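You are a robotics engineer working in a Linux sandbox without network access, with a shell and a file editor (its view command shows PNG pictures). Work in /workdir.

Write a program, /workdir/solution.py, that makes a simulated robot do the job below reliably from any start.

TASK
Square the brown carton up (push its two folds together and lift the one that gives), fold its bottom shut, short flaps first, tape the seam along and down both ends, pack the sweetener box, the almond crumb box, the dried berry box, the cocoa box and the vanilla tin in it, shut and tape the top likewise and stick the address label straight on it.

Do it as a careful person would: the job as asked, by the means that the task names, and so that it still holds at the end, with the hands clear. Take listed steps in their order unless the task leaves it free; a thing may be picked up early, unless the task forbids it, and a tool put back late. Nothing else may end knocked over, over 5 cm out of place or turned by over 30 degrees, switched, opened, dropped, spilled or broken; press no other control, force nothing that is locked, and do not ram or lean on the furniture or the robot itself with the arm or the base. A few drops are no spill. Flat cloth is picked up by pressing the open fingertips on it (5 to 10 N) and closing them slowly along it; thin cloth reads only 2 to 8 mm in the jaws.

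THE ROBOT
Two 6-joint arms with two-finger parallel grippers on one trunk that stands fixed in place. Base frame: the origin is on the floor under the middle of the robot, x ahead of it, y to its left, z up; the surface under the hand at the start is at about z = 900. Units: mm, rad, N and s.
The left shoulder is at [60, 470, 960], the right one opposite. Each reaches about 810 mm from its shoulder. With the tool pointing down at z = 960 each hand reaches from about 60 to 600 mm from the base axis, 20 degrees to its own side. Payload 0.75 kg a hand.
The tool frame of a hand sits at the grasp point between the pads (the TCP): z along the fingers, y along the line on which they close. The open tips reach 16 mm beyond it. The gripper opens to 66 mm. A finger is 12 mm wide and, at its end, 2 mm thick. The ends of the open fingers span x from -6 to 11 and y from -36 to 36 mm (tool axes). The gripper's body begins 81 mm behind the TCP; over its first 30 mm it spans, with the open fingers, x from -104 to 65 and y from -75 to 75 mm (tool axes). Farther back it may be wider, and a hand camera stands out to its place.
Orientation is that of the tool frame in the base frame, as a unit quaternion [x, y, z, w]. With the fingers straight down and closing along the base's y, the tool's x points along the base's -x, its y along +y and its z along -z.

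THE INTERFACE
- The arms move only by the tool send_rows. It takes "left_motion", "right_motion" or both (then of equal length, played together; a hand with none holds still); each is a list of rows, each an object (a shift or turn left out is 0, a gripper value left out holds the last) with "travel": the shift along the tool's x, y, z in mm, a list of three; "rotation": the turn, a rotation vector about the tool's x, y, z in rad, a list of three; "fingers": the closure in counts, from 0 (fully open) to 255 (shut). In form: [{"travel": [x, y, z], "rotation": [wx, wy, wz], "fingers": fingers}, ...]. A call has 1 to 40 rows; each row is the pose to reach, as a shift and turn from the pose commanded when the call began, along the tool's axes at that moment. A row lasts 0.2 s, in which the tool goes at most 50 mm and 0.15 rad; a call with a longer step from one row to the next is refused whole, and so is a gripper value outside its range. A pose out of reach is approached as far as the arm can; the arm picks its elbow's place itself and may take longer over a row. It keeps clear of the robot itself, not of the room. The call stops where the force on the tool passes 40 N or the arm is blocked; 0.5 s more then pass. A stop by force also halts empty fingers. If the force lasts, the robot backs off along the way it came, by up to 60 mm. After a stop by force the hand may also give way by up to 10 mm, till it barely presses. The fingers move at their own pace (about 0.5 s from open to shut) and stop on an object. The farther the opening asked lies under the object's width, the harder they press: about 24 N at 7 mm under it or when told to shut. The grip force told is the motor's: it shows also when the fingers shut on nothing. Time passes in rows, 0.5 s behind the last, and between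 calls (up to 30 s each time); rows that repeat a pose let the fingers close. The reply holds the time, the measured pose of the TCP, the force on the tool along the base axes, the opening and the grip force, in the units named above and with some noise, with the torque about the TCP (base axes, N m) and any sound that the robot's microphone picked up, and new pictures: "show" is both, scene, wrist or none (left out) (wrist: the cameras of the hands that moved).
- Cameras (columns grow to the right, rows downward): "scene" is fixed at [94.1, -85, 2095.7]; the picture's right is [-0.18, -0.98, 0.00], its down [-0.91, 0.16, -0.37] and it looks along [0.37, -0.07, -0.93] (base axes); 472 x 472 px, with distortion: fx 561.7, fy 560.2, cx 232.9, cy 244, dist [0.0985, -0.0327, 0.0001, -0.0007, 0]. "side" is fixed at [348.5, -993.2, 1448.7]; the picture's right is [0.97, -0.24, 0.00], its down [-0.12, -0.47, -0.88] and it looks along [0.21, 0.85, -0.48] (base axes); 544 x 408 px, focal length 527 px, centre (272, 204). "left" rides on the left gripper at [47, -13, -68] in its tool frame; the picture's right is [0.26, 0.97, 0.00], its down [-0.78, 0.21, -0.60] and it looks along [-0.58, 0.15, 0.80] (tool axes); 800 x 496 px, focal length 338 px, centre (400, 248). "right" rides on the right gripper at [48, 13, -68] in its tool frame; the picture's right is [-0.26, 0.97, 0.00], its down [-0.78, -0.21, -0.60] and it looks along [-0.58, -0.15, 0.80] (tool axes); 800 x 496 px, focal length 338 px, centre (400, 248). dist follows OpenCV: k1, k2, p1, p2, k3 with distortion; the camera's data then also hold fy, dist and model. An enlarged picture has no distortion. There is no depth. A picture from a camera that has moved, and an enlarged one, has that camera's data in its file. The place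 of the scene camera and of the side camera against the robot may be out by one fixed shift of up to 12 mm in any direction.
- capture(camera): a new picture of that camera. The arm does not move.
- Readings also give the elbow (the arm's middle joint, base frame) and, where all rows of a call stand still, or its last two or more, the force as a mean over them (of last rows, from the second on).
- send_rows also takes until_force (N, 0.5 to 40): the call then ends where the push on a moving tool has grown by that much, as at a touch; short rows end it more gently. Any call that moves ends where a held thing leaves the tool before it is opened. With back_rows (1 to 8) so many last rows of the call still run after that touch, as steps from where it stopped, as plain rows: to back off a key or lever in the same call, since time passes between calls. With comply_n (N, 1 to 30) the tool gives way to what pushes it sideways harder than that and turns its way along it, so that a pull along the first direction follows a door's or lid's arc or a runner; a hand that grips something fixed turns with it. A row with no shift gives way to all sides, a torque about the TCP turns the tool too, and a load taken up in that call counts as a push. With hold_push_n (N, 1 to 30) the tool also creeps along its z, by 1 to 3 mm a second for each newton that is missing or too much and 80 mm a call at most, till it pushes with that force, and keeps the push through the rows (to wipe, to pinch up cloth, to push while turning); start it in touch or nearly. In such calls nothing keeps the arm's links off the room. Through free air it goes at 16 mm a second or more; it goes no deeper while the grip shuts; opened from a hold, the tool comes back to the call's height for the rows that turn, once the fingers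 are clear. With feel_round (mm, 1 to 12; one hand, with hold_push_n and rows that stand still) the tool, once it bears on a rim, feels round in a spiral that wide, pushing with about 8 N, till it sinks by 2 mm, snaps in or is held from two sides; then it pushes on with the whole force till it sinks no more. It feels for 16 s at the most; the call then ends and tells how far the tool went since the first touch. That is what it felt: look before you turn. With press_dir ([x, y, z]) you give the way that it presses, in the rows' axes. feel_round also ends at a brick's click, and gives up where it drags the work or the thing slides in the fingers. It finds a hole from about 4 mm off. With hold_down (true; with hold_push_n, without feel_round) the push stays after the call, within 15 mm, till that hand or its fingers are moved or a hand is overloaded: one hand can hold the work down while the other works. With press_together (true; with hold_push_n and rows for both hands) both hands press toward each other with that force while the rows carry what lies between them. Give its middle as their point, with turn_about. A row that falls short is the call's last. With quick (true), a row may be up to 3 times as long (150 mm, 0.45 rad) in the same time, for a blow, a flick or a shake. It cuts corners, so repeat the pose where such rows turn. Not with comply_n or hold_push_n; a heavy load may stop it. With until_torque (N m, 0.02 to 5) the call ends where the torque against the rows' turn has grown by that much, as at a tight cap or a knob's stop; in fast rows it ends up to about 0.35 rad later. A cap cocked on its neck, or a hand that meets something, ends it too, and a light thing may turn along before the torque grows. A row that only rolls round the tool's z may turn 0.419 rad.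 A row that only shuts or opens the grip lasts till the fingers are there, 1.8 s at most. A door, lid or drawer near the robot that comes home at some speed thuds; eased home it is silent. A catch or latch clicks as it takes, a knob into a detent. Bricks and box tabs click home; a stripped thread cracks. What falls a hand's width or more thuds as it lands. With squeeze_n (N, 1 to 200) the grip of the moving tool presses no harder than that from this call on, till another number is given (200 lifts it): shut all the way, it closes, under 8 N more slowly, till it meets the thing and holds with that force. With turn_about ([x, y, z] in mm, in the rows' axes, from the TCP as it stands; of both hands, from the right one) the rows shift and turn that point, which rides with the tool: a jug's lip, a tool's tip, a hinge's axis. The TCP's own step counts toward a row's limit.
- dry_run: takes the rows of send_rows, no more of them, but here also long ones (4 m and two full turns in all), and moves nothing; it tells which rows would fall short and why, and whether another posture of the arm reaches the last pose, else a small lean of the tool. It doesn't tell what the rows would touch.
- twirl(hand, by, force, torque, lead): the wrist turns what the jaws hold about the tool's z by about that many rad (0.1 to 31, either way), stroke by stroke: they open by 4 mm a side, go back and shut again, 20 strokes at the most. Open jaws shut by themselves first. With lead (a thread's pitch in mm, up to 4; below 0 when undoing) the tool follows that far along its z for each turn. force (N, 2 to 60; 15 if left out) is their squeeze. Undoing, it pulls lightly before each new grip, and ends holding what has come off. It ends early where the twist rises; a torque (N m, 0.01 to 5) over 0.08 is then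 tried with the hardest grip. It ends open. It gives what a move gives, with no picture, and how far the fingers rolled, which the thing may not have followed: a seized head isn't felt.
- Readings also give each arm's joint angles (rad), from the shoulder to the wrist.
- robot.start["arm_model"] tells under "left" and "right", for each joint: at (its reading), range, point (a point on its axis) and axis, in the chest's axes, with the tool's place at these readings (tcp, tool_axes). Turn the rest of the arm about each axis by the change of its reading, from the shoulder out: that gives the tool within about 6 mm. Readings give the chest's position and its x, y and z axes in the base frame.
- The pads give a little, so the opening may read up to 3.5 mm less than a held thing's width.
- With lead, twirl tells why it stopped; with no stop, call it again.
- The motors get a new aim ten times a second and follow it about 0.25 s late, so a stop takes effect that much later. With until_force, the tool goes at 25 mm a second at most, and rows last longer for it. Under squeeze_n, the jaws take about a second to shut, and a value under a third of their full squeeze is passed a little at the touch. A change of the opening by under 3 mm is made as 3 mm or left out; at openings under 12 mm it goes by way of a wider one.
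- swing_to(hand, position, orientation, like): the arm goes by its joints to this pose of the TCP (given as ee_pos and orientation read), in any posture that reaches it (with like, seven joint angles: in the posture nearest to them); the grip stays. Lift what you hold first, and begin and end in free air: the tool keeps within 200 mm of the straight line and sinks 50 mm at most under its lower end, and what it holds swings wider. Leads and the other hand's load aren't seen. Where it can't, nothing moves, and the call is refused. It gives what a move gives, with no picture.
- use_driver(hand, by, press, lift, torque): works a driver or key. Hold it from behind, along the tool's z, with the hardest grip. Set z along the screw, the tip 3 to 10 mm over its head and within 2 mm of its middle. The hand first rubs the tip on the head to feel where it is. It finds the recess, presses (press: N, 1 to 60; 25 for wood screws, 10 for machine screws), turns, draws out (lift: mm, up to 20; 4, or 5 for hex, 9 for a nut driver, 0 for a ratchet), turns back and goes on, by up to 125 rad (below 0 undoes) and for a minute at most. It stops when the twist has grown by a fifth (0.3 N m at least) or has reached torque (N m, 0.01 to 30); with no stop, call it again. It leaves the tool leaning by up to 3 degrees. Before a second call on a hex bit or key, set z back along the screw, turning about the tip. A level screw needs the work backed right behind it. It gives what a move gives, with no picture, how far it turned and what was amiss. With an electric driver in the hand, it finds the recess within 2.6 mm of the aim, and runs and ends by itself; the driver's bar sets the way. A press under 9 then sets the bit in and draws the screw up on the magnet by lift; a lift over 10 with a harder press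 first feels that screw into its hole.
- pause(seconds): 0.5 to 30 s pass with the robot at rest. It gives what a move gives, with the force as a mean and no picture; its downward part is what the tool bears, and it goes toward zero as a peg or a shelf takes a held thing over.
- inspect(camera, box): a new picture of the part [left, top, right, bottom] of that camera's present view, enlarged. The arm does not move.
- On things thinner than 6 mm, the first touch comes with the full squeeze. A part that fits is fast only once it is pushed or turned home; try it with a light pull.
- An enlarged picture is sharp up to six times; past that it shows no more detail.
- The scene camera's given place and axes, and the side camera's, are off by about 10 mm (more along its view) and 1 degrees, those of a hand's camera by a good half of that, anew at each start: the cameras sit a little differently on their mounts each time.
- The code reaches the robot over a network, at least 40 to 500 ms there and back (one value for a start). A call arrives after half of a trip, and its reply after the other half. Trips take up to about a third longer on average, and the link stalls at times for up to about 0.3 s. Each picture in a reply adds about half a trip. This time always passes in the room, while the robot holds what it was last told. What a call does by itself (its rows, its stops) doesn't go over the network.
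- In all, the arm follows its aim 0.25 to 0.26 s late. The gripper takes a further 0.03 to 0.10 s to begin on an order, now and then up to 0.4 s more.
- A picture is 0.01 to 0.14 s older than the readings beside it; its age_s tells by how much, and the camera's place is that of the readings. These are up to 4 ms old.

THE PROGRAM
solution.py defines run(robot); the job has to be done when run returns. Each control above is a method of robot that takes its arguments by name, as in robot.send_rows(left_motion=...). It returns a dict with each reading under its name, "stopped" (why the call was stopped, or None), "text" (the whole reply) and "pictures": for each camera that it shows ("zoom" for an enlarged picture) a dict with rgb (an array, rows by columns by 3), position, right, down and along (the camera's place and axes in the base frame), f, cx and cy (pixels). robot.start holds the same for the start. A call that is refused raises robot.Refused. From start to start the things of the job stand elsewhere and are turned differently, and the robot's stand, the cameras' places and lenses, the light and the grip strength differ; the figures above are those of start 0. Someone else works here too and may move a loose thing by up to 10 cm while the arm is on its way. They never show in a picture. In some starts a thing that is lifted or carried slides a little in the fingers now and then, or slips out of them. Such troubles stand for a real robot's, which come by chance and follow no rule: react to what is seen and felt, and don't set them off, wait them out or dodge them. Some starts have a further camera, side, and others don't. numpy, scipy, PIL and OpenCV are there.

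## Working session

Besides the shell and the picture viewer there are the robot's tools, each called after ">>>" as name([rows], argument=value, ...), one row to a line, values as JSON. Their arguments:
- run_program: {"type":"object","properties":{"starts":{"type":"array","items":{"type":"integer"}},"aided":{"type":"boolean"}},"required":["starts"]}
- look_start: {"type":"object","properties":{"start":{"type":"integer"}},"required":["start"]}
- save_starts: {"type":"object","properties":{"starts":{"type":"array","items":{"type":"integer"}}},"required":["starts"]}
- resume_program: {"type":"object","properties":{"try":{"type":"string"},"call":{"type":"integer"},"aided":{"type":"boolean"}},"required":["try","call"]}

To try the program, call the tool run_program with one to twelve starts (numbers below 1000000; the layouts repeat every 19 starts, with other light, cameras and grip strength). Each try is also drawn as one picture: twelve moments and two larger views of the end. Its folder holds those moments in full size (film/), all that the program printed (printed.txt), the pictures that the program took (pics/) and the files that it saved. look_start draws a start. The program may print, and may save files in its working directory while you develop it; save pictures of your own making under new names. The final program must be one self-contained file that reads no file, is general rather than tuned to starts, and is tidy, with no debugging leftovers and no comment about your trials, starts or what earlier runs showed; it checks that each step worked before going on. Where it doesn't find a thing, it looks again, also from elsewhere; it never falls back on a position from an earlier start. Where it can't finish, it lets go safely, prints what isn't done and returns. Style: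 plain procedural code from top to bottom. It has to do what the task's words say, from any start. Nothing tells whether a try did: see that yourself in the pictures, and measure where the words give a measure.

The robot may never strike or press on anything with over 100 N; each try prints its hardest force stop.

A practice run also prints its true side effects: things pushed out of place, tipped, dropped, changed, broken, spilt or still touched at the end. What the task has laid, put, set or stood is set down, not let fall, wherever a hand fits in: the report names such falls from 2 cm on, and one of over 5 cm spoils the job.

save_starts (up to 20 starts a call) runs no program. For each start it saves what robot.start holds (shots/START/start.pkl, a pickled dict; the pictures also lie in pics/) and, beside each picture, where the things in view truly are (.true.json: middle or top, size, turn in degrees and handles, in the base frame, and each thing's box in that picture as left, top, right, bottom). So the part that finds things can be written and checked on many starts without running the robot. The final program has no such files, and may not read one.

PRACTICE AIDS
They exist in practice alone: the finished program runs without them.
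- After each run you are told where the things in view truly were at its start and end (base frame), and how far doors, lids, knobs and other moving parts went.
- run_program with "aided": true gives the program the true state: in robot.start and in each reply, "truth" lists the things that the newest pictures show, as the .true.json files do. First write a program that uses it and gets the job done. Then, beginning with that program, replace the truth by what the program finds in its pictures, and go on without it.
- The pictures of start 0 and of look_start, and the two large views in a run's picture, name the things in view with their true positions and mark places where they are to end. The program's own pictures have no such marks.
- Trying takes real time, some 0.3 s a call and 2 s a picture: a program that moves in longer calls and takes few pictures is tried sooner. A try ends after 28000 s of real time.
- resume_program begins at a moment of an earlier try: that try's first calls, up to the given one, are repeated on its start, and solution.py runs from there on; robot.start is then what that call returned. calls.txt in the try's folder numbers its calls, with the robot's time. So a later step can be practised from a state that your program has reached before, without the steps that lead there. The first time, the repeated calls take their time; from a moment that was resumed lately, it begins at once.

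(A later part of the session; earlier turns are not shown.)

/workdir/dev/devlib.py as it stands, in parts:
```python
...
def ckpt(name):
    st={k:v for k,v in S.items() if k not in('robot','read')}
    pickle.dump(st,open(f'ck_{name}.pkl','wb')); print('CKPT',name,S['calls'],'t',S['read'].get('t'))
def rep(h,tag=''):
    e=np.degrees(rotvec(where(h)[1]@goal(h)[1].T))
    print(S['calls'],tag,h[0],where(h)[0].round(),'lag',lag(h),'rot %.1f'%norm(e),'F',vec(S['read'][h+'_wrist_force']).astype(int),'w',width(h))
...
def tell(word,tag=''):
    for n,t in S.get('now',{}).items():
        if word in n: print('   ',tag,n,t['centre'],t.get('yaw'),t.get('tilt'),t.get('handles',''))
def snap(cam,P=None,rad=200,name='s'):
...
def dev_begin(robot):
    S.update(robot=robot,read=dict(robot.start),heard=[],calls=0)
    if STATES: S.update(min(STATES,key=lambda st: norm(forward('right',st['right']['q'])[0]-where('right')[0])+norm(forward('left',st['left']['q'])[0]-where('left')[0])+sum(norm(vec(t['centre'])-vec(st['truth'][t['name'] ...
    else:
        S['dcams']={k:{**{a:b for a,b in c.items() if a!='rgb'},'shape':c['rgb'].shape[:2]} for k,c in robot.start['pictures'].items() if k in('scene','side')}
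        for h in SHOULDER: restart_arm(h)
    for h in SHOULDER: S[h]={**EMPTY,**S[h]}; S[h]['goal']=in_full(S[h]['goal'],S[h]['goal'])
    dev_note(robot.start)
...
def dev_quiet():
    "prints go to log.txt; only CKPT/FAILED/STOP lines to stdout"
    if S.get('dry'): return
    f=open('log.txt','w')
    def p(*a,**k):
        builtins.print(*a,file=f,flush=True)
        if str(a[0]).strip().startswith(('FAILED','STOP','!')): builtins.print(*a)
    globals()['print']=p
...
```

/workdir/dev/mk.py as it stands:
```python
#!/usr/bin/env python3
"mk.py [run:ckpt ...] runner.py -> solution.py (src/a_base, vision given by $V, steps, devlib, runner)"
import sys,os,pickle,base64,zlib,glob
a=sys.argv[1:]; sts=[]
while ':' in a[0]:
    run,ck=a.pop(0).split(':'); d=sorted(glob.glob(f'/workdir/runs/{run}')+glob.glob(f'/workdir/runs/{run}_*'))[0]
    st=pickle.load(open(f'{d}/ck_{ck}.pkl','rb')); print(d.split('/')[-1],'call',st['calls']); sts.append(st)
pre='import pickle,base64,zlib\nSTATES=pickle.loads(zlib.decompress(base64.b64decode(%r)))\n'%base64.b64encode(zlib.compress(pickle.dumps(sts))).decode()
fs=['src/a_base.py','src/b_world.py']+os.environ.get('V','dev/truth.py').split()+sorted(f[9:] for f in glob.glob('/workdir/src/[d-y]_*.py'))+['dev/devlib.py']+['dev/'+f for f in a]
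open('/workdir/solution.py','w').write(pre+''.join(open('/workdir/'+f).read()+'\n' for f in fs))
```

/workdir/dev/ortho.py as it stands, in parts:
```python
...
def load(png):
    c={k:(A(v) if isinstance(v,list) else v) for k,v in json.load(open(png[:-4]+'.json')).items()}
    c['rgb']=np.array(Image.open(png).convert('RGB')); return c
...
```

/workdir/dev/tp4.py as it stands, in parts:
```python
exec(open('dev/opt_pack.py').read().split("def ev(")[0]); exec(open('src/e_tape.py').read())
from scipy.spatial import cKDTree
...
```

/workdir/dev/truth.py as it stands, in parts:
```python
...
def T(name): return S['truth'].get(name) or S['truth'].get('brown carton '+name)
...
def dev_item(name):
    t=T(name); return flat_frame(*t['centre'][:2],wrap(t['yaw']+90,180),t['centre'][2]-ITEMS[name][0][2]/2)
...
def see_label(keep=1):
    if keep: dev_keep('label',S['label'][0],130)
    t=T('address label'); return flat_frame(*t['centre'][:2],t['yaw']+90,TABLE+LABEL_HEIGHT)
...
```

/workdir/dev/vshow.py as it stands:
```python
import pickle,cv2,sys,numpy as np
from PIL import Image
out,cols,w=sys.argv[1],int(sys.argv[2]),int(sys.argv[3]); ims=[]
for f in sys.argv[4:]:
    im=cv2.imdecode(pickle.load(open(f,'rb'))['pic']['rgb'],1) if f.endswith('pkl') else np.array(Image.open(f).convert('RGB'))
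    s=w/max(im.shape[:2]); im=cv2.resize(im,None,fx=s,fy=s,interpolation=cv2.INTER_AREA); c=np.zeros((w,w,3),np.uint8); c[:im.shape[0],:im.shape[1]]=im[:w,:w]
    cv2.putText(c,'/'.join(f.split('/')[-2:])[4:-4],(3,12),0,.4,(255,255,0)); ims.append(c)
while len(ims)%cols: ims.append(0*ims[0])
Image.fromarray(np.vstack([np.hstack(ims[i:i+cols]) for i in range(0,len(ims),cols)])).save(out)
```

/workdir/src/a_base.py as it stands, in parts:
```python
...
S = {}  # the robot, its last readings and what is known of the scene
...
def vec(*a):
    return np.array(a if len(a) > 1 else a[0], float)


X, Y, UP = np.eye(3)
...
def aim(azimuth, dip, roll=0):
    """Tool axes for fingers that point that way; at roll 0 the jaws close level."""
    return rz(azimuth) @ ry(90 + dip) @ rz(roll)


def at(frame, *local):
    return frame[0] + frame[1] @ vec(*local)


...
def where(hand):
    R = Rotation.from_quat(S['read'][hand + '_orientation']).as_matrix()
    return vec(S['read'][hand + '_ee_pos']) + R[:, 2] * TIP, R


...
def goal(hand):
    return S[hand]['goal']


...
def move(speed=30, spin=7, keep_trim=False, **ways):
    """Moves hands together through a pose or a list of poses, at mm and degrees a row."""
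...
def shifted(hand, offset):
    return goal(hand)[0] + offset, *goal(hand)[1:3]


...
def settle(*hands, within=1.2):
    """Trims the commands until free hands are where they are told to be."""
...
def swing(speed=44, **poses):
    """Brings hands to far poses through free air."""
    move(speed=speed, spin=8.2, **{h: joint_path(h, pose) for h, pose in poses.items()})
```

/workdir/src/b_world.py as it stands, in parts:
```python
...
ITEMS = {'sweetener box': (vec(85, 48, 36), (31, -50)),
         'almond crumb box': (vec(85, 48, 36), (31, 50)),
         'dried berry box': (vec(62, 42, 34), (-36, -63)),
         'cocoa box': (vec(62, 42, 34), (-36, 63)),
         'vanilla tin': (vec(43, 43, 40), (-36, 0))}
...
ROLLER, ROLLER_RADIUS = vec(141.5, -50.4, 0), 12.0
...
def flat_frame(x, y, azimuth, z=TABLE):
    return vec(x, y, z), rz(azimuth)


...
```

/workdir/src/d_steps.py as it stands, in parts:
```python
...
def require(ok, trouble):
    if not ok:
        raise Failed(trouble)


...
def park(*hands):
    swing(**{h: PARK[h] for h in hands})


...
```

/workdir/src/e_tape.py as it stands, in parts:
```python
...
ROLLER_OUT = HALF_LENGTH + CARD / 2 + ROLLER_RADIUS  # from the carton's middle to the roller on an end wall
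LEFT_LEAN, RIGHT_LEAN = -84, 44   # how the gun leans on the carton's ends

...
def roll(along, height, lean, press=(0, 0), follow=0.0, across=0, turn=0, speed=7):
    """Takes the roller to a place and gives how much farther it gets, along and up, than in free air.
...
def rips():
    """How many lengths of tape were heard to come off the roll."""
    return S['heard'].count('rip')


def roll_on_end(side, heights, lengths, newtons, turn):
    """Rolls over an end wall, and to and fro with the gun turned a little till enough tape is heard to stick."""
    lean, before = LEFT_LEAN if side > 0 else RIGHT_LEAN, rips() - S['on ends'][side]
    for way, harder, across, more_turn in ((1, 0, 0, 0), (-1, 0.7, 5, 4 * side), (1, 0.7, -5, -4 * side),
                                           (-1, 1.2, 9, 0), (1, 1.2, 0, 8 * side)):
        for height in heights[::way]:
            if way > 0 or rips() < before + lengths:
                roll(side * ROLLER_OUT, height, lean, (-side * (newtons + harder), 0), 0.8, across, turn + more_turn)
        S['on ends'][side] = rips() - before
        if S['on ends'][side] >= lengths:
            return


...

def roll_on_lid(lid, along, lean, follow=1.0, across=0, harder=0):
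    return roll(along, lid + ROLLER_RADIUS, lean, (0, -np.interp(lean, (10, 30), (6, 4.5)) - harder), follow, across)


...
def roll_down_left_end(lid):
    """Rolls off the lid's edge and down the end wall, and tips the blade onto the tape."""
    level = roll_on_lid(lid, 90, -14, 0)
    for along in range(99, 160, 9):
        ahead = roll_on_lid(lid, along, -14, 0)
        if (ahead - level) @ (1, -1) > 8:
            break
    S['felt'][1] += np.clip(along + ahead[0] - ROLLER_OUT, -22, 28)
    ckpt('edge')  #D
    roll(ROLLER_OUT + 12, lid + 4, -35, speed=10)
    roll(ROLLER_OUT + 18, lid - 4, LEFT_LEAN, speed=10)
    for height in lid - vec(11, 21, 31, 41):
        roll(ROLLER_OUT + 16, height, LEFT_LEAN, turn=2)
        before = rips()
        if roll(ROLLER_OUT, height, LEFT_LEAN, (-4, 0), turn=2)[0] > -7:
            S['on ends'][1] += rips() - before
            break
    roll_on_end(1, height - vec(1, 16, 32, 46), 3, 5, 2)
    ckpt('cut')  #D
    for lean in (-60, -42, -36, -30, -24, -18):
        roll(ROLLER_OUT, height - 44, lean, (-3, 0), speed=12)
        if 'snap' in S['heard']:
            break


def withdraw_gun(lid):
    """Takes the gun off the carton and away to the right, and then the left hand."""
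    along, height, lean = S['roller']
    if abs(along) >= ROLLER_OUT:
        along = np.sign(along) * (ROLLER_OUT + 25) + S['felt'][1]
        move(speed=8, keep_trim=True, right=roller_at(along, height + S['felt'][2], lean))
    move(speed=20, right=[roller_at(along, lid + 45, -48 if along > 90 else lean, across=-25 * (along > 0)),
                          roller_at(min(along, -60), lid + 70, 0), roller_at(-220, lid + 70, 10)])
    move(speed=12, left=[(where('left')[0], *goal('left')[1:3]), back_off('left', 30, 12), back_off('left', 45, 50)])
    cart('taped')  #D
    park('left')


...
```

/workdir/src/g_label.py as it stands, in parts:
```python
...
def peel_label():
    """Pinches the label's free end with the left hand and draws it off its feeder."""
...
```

```bash
cd /workdir && python3 - <<'E'
import re
p='src/e_tape.py'; s=open(p).read()
a=s.index("def roll_on_end("); b=s.index("def roll_on_lid(")
s=s[:a]+'''def roll_on_wall(side, height, newtons, follow=0.0, across=0, turn=0):
    """Rolls to a height on the left (1) or right (-1) end wall, and counts the tape that is heard to stick."""
    before = rips()
    ahead = roll(side * ROLLER_OUT, height, END_LEAN[side], (-side * newtons, 0), follow, across, turn + 1 + side)
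    S['on ends'][side] += rips() - before
    return ahead


def roll_over_end(side, heights, lengths):
    """Rolls over an end wall, and to and fro with the gun turned a little till enough tape is heard to stick."""
    for way, newtons, across, turn in ((1, 4.7, 0, 0), (-1, 5.4, 5, 4 * side), (1, 5.4, -5, -4 * side),
                                       (-1, 6, 9, 0), (1, 6, 0, 8 * side)):
        for height in heights[::way]:
            if way > 0 or S['on ends'][side] < lengths:
                roll_on_wall(side, height, newtons, 0.8, across, turn)
        if S['on ends'][side] >= lengths:
            return


def roll_up_to_edge(side, lid, heights, lengths=9):
    """Rolls on up an end wall until enough tape sticks or the roller runs over the edge, and tells if it did."""
    for height in heights:
        if S['on ends'][side] >= lengths:
            break
        ahead = roll_on_wall(side, lid + height, 4.5)
        if -side * ahead[0] > 9:
            S['felt'][2] += np.clip(height + ahead[1] - ROLLER_RADIUS - 4, -20, 25)
            return True
    return False


def roll_up_right_end(lid):
    roll(-ROLLER_OUT - 14, lid - 44, END_LEAN[-1])
    roll_over_end(-1, lid - vec(44, 40, 27, 17), 2)
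    require(roll_up_to_edge(-1, lid, range(-8, 46, 7)), 'the tape gun missed the edge of the lid')


'''+s[b:]
a=s.index("    roll(ROLLER_OUT + 12, lid + 4, -35"); b=s.index("def withdraw_gun(")
s=s[:a]+'''    roll(ROLLER_OUT + 12, lid + 4, -35, speed=10)
    roll(ROLLER_OUT + 18, lid - 16, END_LEAN[1], speed=10)
    roll(ROLLER_OUT + 16, lid - 42, END_LEAN[1], turn=2)
    for height in lid - vec(42, 40, 30):
        roll_on_wall(1, height, 4.5, 0.8)
    felt = S['felt'][2]
    if roll_up_to_edge(1, lid, range(-21, 22, 7), 3):
        roll(ROLLER_OUT + 16, S['roller'][1] + felt - S['felt'][2], END_LEAN[1], turn=2, speed=10)
        roll(ROLLER_OUT + 16, lid - 26, END_LEAN[1], turn=2, speed=10)
    roll_over_end(1, lid - vec(26, 41, 56), 3)
    ckpt('cut')  #D
    for lean in (-60, -42, -36, -30, -24, -18):
        roll(ROLLER_OUT, lid - 54, lean, (-3, 0), speed=12)
        if 'snap' in S['heard']:
            break


'''+s[b:]
s=s.replace("LEFT_LEAN, RIGHT_LEAN = -84, 44   # how the gun leans on the carton's ends","END_LEAN = {1: -84, -1: 44}   # how the gun leans on the carton's left and right end")
s=s.replace("RIGHT_LEAN","END_LEAN[-1]")
open(p,'w').write(s)
E
grep -n "LEFT_LEAN" src/*.py dev/dry.py dev/truth.py
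cat > dev/l1.py <<'E'
import time
def run(robot):
    dev_begin(robot); dev_quiet(); t0=time.time()
    def T0(tag): print('T',tag,round(time.time()-t0),S['read'].get('t'))
    park('left','right')
    for n in ITEMS: S[n]=dev_item(n)
    S['label']=see_label(0); t=T('brown carton'); f=flat_frame(*t['centre'][:2],t['yaw']+90)
    S['carton']=carton=(at(f,-40,0,8-101),f[1]); lid,held=101,52
    peel_label(); T0('peeled')
    def laying(along, height, dip, opening=0):
        return at(carton, 0, along, lid + height), carton[1] @ aim(-70, dip+24, 90), opening
    def on_label(across, along, height, force=0):
        return at(carton, across, along, lid + height), carton[1] @ aim(40, 62), 0, -force * UP
    move(left=shifted('left', 60 * UP))
    swing(speed=30, left=laying(held + 20, 150, 15)); move(speed=15, left=laying(held, 105, 15)); settle('left')
    move(speed=7, left=[laying(held - 13, 50, 15), laying(held - 5, 25, 22), laying(held, 4, 24)])
    rep('left', 'laid'); tell('address'); T0('laid')
    swing(right=on_label(0, 0, 90)); move(speed=15, right=on_label(0, 0, 14))
    move(speed=6, right=[on_label(0, 0, 2), on_label(0, 0, 2, 7)])
    move(left=laying(held, 9, 24, 11)); move(speed=4, left=laying(held + 35, 9, 24, 11)); tell('address', 'out'); T0('out')
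    move(speed=15, left=laying(held + 80, 120, 24, 11)); park('left'); T0('parked')
    for across, along in ((0, 52), (24, 52), (24, -36), (-24, -36), (-24, 52)):
        move(speed=14, right=[(where('right')[0] + 8 * UP, goal('right')[1]), on_label(across, along, 10)])
        move(speed=6, right=[on_label(across, along, 2), on_label(across, along, 2, 6)]); T0('press'); tell('address')
    move(speed=15, right=[(where('right')[0] + up * UP, goal('right')[1]) for up in (0, 90)])
    park('right'); tell('address', 'stuck'); snap('scene',at(carton,0,0,101),150,'stuck')
E
python3 dev/mk.py l1.py && python3 dev/dry.py 14 10 6 | cut -c1-300
```

```text
14 31 calls 85s ok 
10 31 calls 86s ok 
6 31 calls 86s ok 
```

>>> run_program(starts=[33,29,25], aided=true)

```text
start 33: the program ran to its end; ended at 79 s after 38 calls; force stops 0; side effects: none; picture: runs/087_start33/film.png
truly, at the start (base frame, mm): brown carton middle [474.0, -195.0, 902.0], turned -90.0 degrees; sweetener box middle [560.0, 120.0, 932.0], turned -90.0 degrees; brown carton inside top [432.0, -195.0, 976.0], turned -90.0 degrees; almond crumb box middle [560.0, 40.0, 932.0], turned -90.0 degrees; dried berry box middle [385.0, 175.0, 931.0], turned -90.0 degrees; cocoa box middle [385.0, 265.0, 931.0], turned -90.0 degrees; vanilla tin middle [400.0, 80.0, 934.0], turned -90.0 degrees; address label middle [521.0, 250.0, 989.0], turned -90.0 degrees; brown carton left bottom flap middle [393.0, -162.0, 908.0], turned to 0.0 degrees (shut 90.0, open 0.0); brown carton front bottom flap middle [389.0, -195.0, 902.0], turned to 0.0 degrees (shut 90.0, open 0.0); brown carton left wall middle [474.0, -162.0, 908.0], turned to 2.0 degrees (shut 90.0, open 0.0); brown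 carton back bottom flap middle [389.0, -340.0, 911.0], turned to 0.0 degrees (shut 90.0, open 0.0); brown carton right bottom flap middle [393.0, -373.0, 904.0], turned to -0.0 degrees (shut 90.0, open 0.0); brown carton back wall middle [474.0, -340.0, 911.0], turned to 178.0 degrees (shut 90.0, open 0.0); brown carton left top flap middle [556.0, -162.0, 908.0], turned to 0.0 degrees (shut 90.0, open 0.0); brown carton front top flap middle [560.0, -195.0, 902.0], turned to 0.0 degrees (shut 90.0, open 0.0)
truly, at the end (base frame, mm): brown carton middle [462.0, -208.0, 902.0], turned -84.0 degrees; sweetener box middle [534.0, 126.0, 932.0], turned -89.0 degrees; brown carton inside top [420.0, -213.0, 976.0], turned -84.0 degrees; almond crumb box middle [535.0, 46.0, 932.0], turned -89.0 degrees; dried berry box middle [358.0, 178.0, 931.0], turned -89.0 degrees; cocoa box middle [356.0, 268.0, 931.0], turned -89.0 degrees; vanilla tin middle [375.0, 83.0, 934.0], turned -89.0 degrees; address label middle [418.0, -192.0, 911.0], turned -160.0 degrees; brown carton right bottom flap middle [400.0, -393.0, 904.0], turned to 0.0 degrees (shut 90.0, open 0.0); brown carton back bottom flap middle [392.0, -361.0, 911.0], turned to 0.0 degrees (shut 90.0, open 0.0); red tape gun middle [469.0, -550.0, 929.0], turned 0.0 degrees; brown carton right wall middle [480.0, -385.0, 904.0], turned to 2.0 degrees (shut 90.0, open 0.0); brown carton back wall middle [477.0, -352.0, 911.0], turned to 178.0 degrees (shut 90.0, open 0.0)
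truly, parts that move: brown carton left bottom flap turns from 90 (shut) to 0 (open) degrees: 0 at the start, 0 to 0.3 on the way, 0.1 at the end; brown carton front bottom flap turns from 90 (shut) to 0 (open) degrees: 0 at the start, 0 to 0.1 on the way, 0.1 at the end; brown carton left wall turns from 90 (shut) to 0 (open) degrees: 2 at the start, 2 to 2 on the way, 2 at the end; brown carton back bottom flap turns from 90 (shut) to 0 (open) degrees: 0 at the start, 0 to 0 on the way, 0 at the end; brown carton right bottom flap turns from 90 (shut) to 0 (open) degrees: -0 at the start, -0 to -0 on the way, 0 at the end; brown carton back wall turns from 90 (shut) to 0 (open) degrees: 178 at the start, 178 to 178 on the way, 178 at the end; brown carton left top flap turns from 90 (shut) to 0 (open) degrees: 0 at the start, 0 to 0 on the way, 0 at the end; brown carton front top flap turns from 90 (shut) to 0 (open) degrees: 0 at the start, 0 to 0.2 on the way, 0.1 at the end

start 29: the program ran to its end; ended at 85 s after 41 calls; force stops 0; side effects: none; picture: runs/087_start29/film.png
truly, at the start (base frame, mm): brown carton middle [417.0, -149.0, 902.0], turned -79.0 degrees; sweetener box middle [560.0, 120.0, 932.0], turned -90.0 degrees; brown carton inside top [376.0, -157.0, 976.0], turned -79.0 degrees; almond crumb box middle [560.0, 40.0, 932.0], turned -90.0 degrees; dried berry box middle [385.0, 175.0, 931.0], turned -90.0 degrees; cocoa box middle [385.0, 265.0, 931.0], turned -90.0 degrees; vanilla tin middle [400.0, 80.0, 934.0], turned -90.0 degrees; address label middle [521.0, 250.0, 989.0], turned -90.0 degrees; brown carton left bottom flap middle [331.0, -132.0, 908.0], turned to 0.0 degrees (shut 90.0, open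 0.0); brown carton front bottom flap middle [334.0, -165.0, 902.0], turned to 0.0 degrees (shut 90.0, open 0.0); brown carton left wall middle [411.0, -117.0, 908.0], turned to 2.0 degrees (shut 90.0, open 0.0); pastry board middle [470.0, 165.0, 907.0], turned -90.0 degrees; brown carton left top flap middle [491.0, -101.0, 908.0], turned to 0.0 degrees (shut 90.0, open 0.0); label feeder middle [547.0, 250.0, 951.0], turned -90.0 degrees; brown carton front top flap middle [501.0, -132.0, 902.0], turned to 0.0 degrees (shut 90.0, open 0.0); brown carton back bottom flap middle [362.0, -307.0, 911.0], turned to 0.0 degrees (shut 90.0, open 0.0)
truly, at the end (base frame, mm): brown carton middle [412.0, -154.0, 902.0], turned -76.0 degrees; sweetener box middle [560.0, 120.0, 932.0], turned -90.0 degrees; brown carton inside top [371.0, -164.0, 976.0], turned -76.0 degrees; almond crumb box middle [560.0, 40.0, 932.0], turned -90.0 degrees; dried berry box middle [385.0, 175.0, 931.0], turned -90.0 degrees; cocoa box middle [385.0, 265.0, 931.0], turned -90.0 degrees; vanilla tin middle [400.0, 80.0, 934.0], turned -90.0 degrees; address label middle [369.0, -142.0, 911.0], turned -151.0 degrees; red tape gun middle [462.0, -518.0, 929.0], turned 1.0 degrees; brown carton right bottom flap middle [374.0, -345.0, 904.0], turned to 0.2 degrees (shut 90.0, open 0.0); brown carton back bottom flap middle [363.0, -315.0, 911.0], turned to 0.0 degrees (shut 90.0, open 0.0); brown carton right wall middle [453.0, -327.0, 904.0], turned to 2.0 degrees (shut 90.0, open 0.0); brown carton back wall middle [446.0, -295.0, 911.0], turned to 178.0 degrees (shut 90.0, open 0.0)
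truly, parts that move: brown carton left bottom flap turns from 90 (shut) to 0 (open) degrees: 0 at the start, 0 to 0.4 on the way, 0 at the end; brown carton front bottom flap turns from 90 (shut) to 0 (open) degrees: 0 at the start, 0 to 0.3 on the way, 0.3 at the end; brown carton left wall turns from 90 (shut) to 0 (open) degrees: 2 at the start, 2 to 2 on the way, 2 at the end; brown carton left top flap turns from 90 (shut) to 0 (open) degrees: 0 at the start, 0 to 0 on the way, 0 at the end; brown carton front top flap turns from 90 (shut) to 0 (open) degrees: 0 at the start, 0 to 0 on the way, 0 at the end; brown carton back bottom flap turns from 90 (shut) to 0 (open) degrees: 0 at the start, 0 to 0 on the way, 0 at the end; brown carton right bottom flap turns from 90 (shut) to 0 (open) degrees: -0 at the start, -0 to 0.2 on the way, 0.2 at the end; brown carton right wall turns from 90 (shut) to 0 (open) degrees: 2 at the start, 2 to 2 on the way, 2 at the end

start 25: the program ran to its end; ended at 92 s after 42 calls; force stops 0; side effects: none; picture: runs/087_start25/film.png
truly, at the start (base frame, mm): brown carton middle [412.0, -75.0, 902.0], turned -95.0 degrees; sweetener box middle [560.0, 220.0, 932.0], turned -90.0 degrees; brown carton inside top [370.0, -71.0, 976.0], turned -95.0 degrees; almond crumb box middle [560.0, 140.0, 932.0], turned -90.0 degrees; dried berry box middle [385.0, 275.0, 931.0], turned -90.0 degrees; cocoa box middle [385.0, 365.0, 931.0], turned -90.0 degrees; vanilla tin middle [400.0, 180.0, 934.0], turned -90.0 degrees; address label middle [521.0, 350.0, 989.0], turned -90.0 degrees; brown carton left bottom flap middle [334.0, -35.0, 908.0], turned to 0.0 degrees (shut 90.0, open 0.0); brown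 carton front bottom flap middle [328.0, -68.0, 902.0], turned to 0.0 degrees (shut 90.0, open 0.0); brown carton left wall middle [415.0, -43.0, 908.0], turned to 2.0 degrees (shut 90.0, open 0.0); brown carton back bottom flap middle [315.0, -212.0, 911.0], turned to 0.0 degrees (shut 90.0, open 0.0); brown carton right bottom flap middle [316.0, -245.0, 904.0], turned to -0.0 degrees (shut 90.0, open 0.0); brown carton back wall middle [400.0, -219.0, 911.0], turned to 178.0 degrees (shut 90.0, open 0.0); brown carton left top flap middle [496.0, -50.0, 908.0], turned to 0.0 degrees (shut 90.0, open 0.0); brown carton right wall middle [397.0, -252.0, 904.0], turned to 2.0 degrees (shut 90.0, open 0.0)
truly, at the end (base frame, mm): brown carton middle [410.0, -84.0, 902.0], turned -94.0 degrees; sweetener box middle [561.0, 220.0, 932.0], turned -90.0 degrees; brown carton inside top [368.0, -80.0, 976.0], turned -94.0 degrees; almond crumb box middle [561.0, 140.0, 932.0], turned -90.0 degrees; dried berry box middle [386.0, 275.0, 931.0], turned -90.0 degrees; cocoa box middle [386.0, 365.0, 931.0], turned -90.0 degrees; vanilla tin middle [401.0, 180.0, 934.0], turned -90.0 degrees; address label middle [391.0, -67.0, 911.0], turned -168.0 degrees; red tape gun middle [467.0, -423.0, 929.0], turned 0.0 degrees; brown carton right bottom flap middle [315.0, -255.0, 904.0], turned to 0.2 degrees (shut 90.0, open 0.0); brown carton back bottom flap middle [314.0, -222.0, 911.0], turned to 0.0 degrees (shut 90.0, open 0.0)
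truly, parts that move: brown carton left bottom flap turns from 90 (shut) to 0 (open) degrees: 0 at the start, 0 to 0.4 on the way, 0.4 at the end; brown carton front bottom flap turns from 90 (shut) to 0 (open) degrees: 0 at the start, 0 to 0.2 on the way, -0 at the end; brown carton left wall turns from 90 (shut) to 0 (open) degrees: 2 at the start, 2 to 2 on the way, 2 at the end; brown carton back bottom flap turns from 90 (shut) to 0 (open) degrees: 0 at the start, 0 to 0 on the way, 0 at the end; brown carton right bottom flap turns from 90 (shut) to 0 (open) degrees: -0 at the start, -0 to 0.2 on the way, 0.2 at the end; brown carton back wall turns from 90 (shut) to 0 (open) degrees: 178 at the start, 178 to 178 on the way, 178 at the end; brown carton left top flap turns from 90 (shut) to 0 (open) degrees: 0 at the start, 0 to 0 on the way, 0 at the end; brown carton right wall turns from 90 (shut) to 0 (open) degrees: 2 at the start, 2 to 2 on the way, 2 at the end
```

```bash
cd /workdir; cat runs/087_start33/log.txt | cut -c1-150; python3 - <<'E'
import pickle,glob
for f in sorted(glob.glob('/workdir/runs/087_start33/v_*.pkl')):
    d=pickle.load(open(f,'rb')); print(f[-20:],{k:v['centre'] for k,v in d['now'].items() if 'carton' not in k})
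E
python3 dev/vshow.py pics/m.png 3 480 runs/087_start*/stuck.png runs/087_start*/v_*peeled.pkl
```

```text
8 peeled l [ 380.  250. 1055.] lag [ 1.2 -0.2  0.5] rot 0.5 F [ 0  0 -4] w 0.0
     address label [413.0, 250.0, 1022.0] -93.0 38 
T peeled 39 17.5
17 laid l [ 434. -144.  922.] lag [ 0.2 -1.1 10.4] rot 1.5 F [-5  5  2] w 0.0
     address label [433.0, -177.0, 924.0] -166.0 3 
T laid 80 29.7
    out address label [434.0, -171.0, 911.0] -165.0 2 
T out 131 41.4
T parked 167 50.5
T press 181 54.7
     address label [433.0, -171.0, 911.0] -165.0 2 
T press 194 58.2
     address label [432.0, -171.0, 911.0] -165.0 2 
T press 210 62.8
     address label [432.0, -190.0, 911.0] -164.0 2 
T press 223 66.7
     address label [419.0, -192.0, 910.0] -161.0 2 
T press 239 71.4
     address label [418.0, -191.0, 910.0] -161.0 2 
    stuck address label [418.0, -192.0, 911.0] -160.0 2 
rt33/v_002_label.pkl {'sweetener box': [560.0, 120.0, 932.0], 'almond crumb box': [560.0, 40.0, 932.0], 'dried berry box': [385.0, 175.0, 931.0], 'cocoa box': [385.0, 265.0, 931.0], 'vanilla tin': [400.0, 80.0, 934.0], 'address label': [521.0, 250.0, 989.0], 'red tape gun': [469.0, -550.0, 929.0]}
t33/v_009_peeled.pkl {'sweetener box': [534.0, 126.0, 932.0], 'almond crumb box': [535.0, 46.0, 932.0], 'dried berry box': [358.0, 178.0, 931.0], 'cocoa box': [356.0, 268.0, 931.0], 'vanilla tin': [375.0, 83.0, 934.0], 'address label': [412.0, 251.0, 1021.0], 'label feeder': [518.0, 256.0, 951.0], 'pastry board': [443.0, 170.0, 907.0], 'top baking drawer': [495.0, 265.0, 756.0], 'hob power key': [644.0, 405.0, 903.0], 'hob plus key': [644.0, 442.0, 903.0], 'hob minus key': [644.0, 470.0, 903.0], 'red tape gun': [469.0, -550.0, 929.0]}
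rt33/v_010_wrist.pkl {'sweetener box': [534.0, 126.0, 932.0], 'almond crumb box': [535.0, 46.0, 932.0], 'dried berry box': [358.0, 178.0, 931.0], 'cocoa box': [356.0, 268.0, 931.0], 'vanilla tin': [375.0, 83.0, 934.0], 'address label': [410.0, 251.0, 1019.0], 'label feeder': [518.0, 256.0, 951.0], 'pastry board': [443.0, 170.0, 907.0], 'top baking drawer': [495.0, 265.0, 756.0], 'hob power key': [644.0, 405.0, 903.0], 'hob plus key': [644.0, 442.0, 903.0], 'hob minus key': [644.0, 470.0, 903.0], 'red tape gun': [469.0, -550.0, 929.0]}
```

View /workdir/pics/m.png

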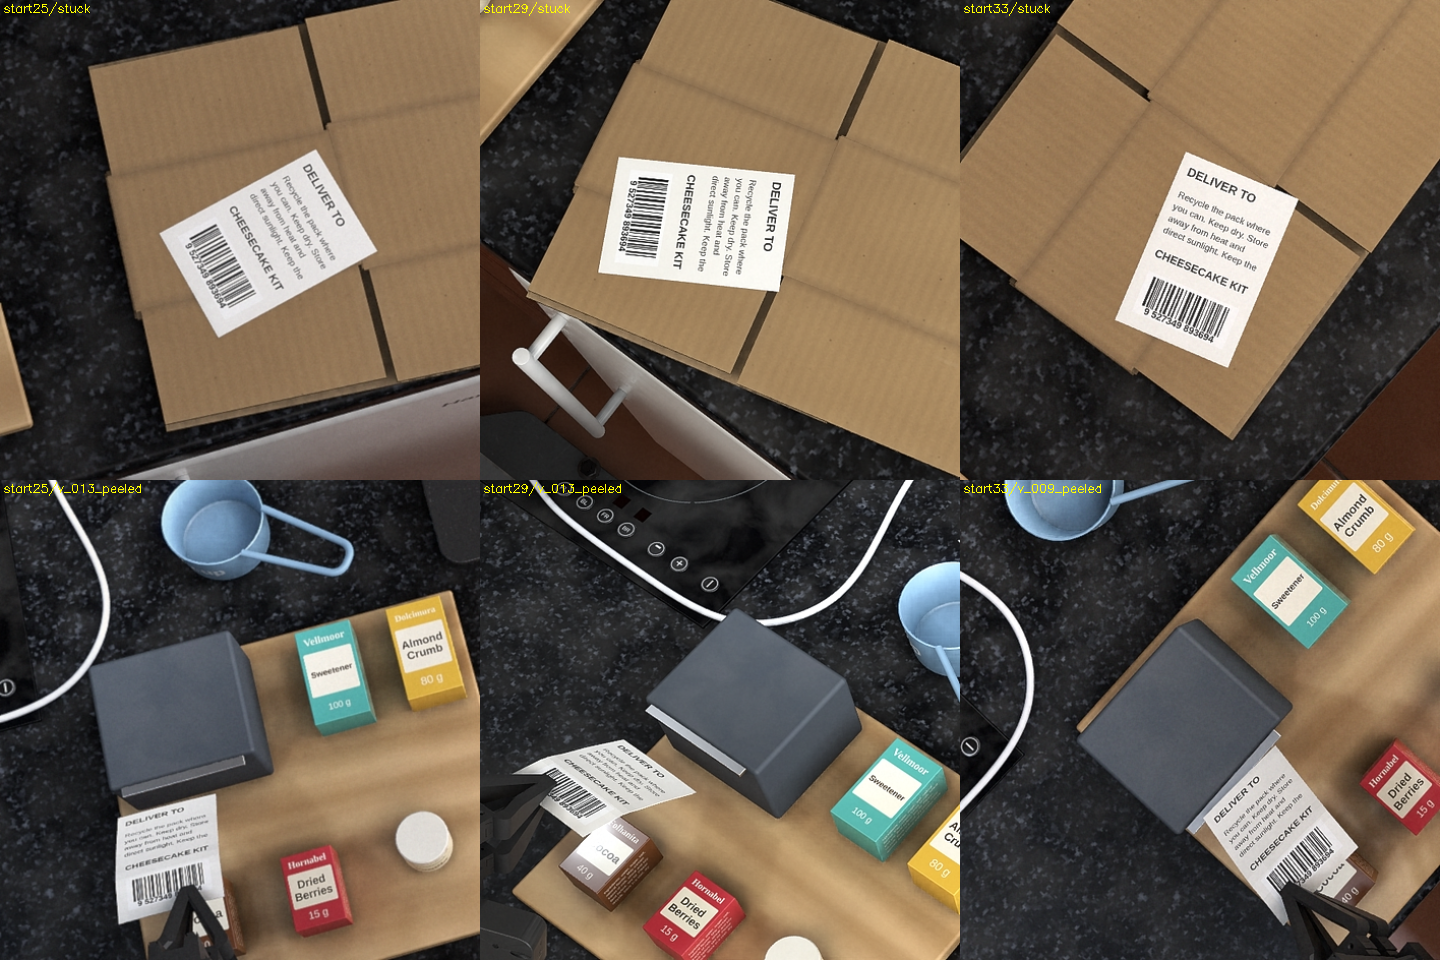

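```bash
cd /workdir && ls runs/080_start27/v_* | xargs -n1 basename | tr '\n' ' '; echo; ls runs/*/v_*.pkl | sed -E 's/.*v_[0-9]+_//' | sort | uniq -c | tr '\n' ' '; python3 dev/vshow.py pics/m.png 4 400 $(ls runs/080_start27/v_*carton.pkl | head -6) $(ls runs/080_start25/v_*carton.pkl | tail -2) runs/085_start19/v_{275,313,466}_carton.pkl runs/086_start19/v_{654,668,679,690,769}_carton.pkl
```

```text
v_002_all.pkl v_003_board.pkl v_004_gun.pkl v_005_label.pkl v_006_bg0.pkl v_007_bg1.pkl v_008_bg2.pkl v_010_tip.pkl v_012_tip.pkl v_014_tip.pkl v_016_tip.pkl v_018_tip.pkl v_021_tip.pkl v_023_tip.pkl v_025_flat.pkl v_039_flat.pkl v_053_flat.pkl v_077_carton.pkl v_089_carton.pkl v_101_carton.pkl v_117_carton.pkl v_131_carton.pkl v_141_carton.pkl v_151_carton.pkl v_159_carton.pkl v_160_gun.pkl v_166_wrist.pkl v_174_roller.pkl v_176_roller.pkl v_310_carton.pkl 
     20 all.pkl      20 bg0.pkl      20 bg1.pkl      20 bg2.pkl      20 board.pkl     229 carton.pkl      57 flat.pkl      41 gun.pkl      15 item.pkl      24 label.pkl       1 labelover.pkl       4 peeled.pkl      27 roller.pkl      12 rollerwrist.pkl     143 tip.pkl      41 wrist.pkl 
```

View /workdir/pics/m.png

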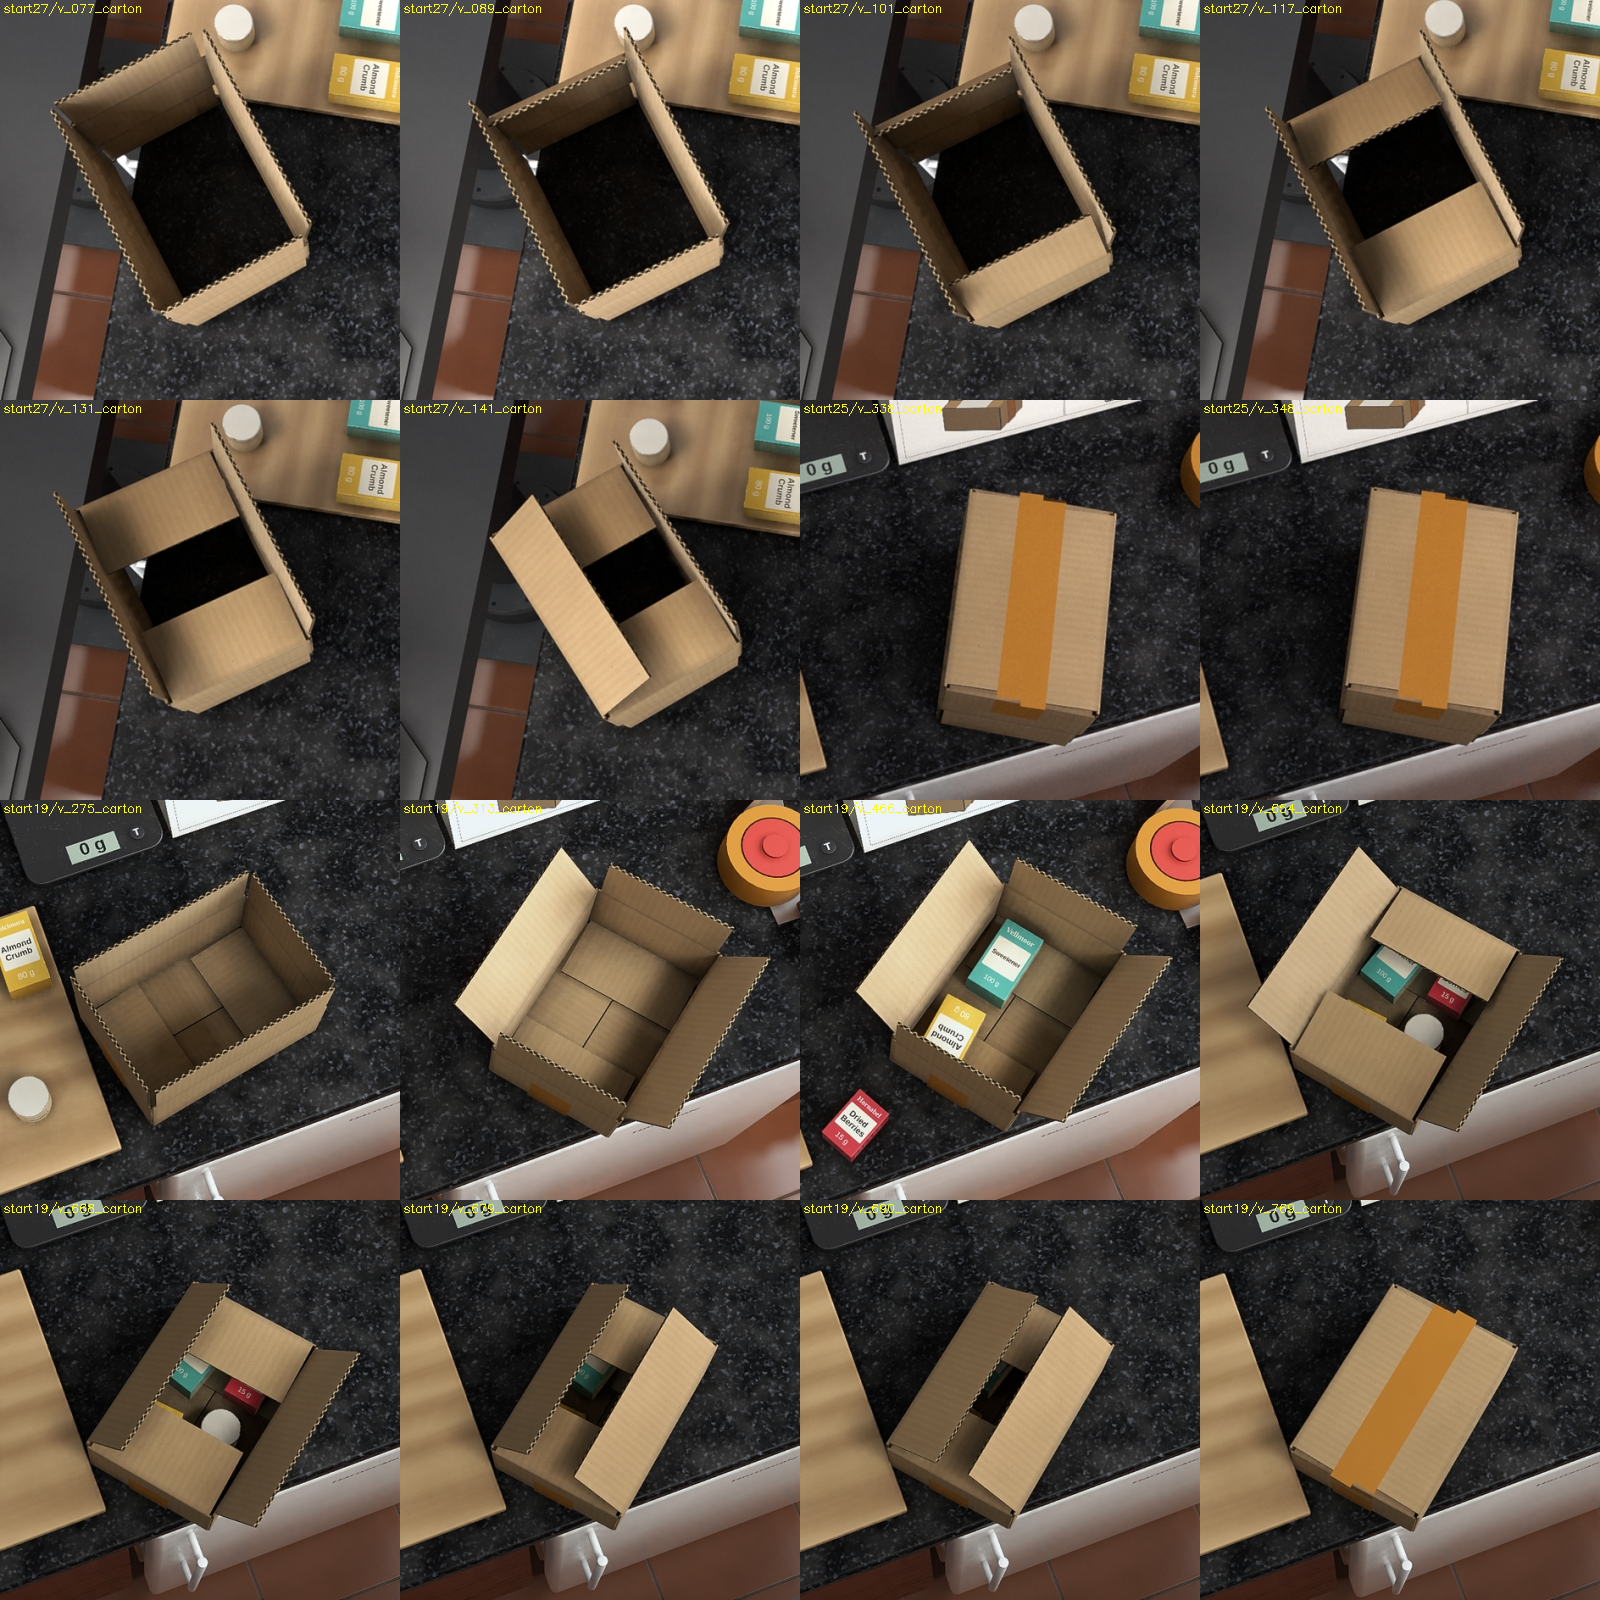

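```bash
cd /workdir && ls -d runs/*/v_002_all.pkl | tr '\n' ' '; python3 dev/vshow.py pics/m.png 5 320 runs/080_start*/v_002_all.pkl runs/080_start{26,27,29,33}/v_003_board.pkl runs/080_start27/v_0{10,12,14,18,21}_tip.pkl runs/080_start{19,25,27}/v_*roller.pkl runs/080_start27/v_160_gun.pkl runs/080_start27/v_166_wrist.pkl runs/085_start19/v_3{20,77}_wrist.pkl
```

```text
runs/063_start0/v_002_all.pkl runs/063_start1/v_002_all.pkl runs/063_start10/v_002_all.pkl runs/063_start6/v_002_all.pkl runs/064_start0/v_002_all.pkl runs/064_start1/v_002_all.pkl runs/064_start10/v_002_all.pkl runs/064_start15/v_002_all.pkl runs/064_start6/v_002_all.pkl runs/065_start0/v_002_all.pkl runs/065_start10/v_002_all.pkl runs/065_start15/v_002_all.pkl runs/065_start6/v_002_all.pkl runs/065_start7/v_002_all.pkl runs/080_start19/v_002_all.pkl runs/080_start25/v_002_all.pkl runs/080_start26/v_002_all.pkl runs/080_start27/v_002_all.pkl runs/080_start29/v_002_all.pkl runs/080_start33/v_002_all.pkl 
```

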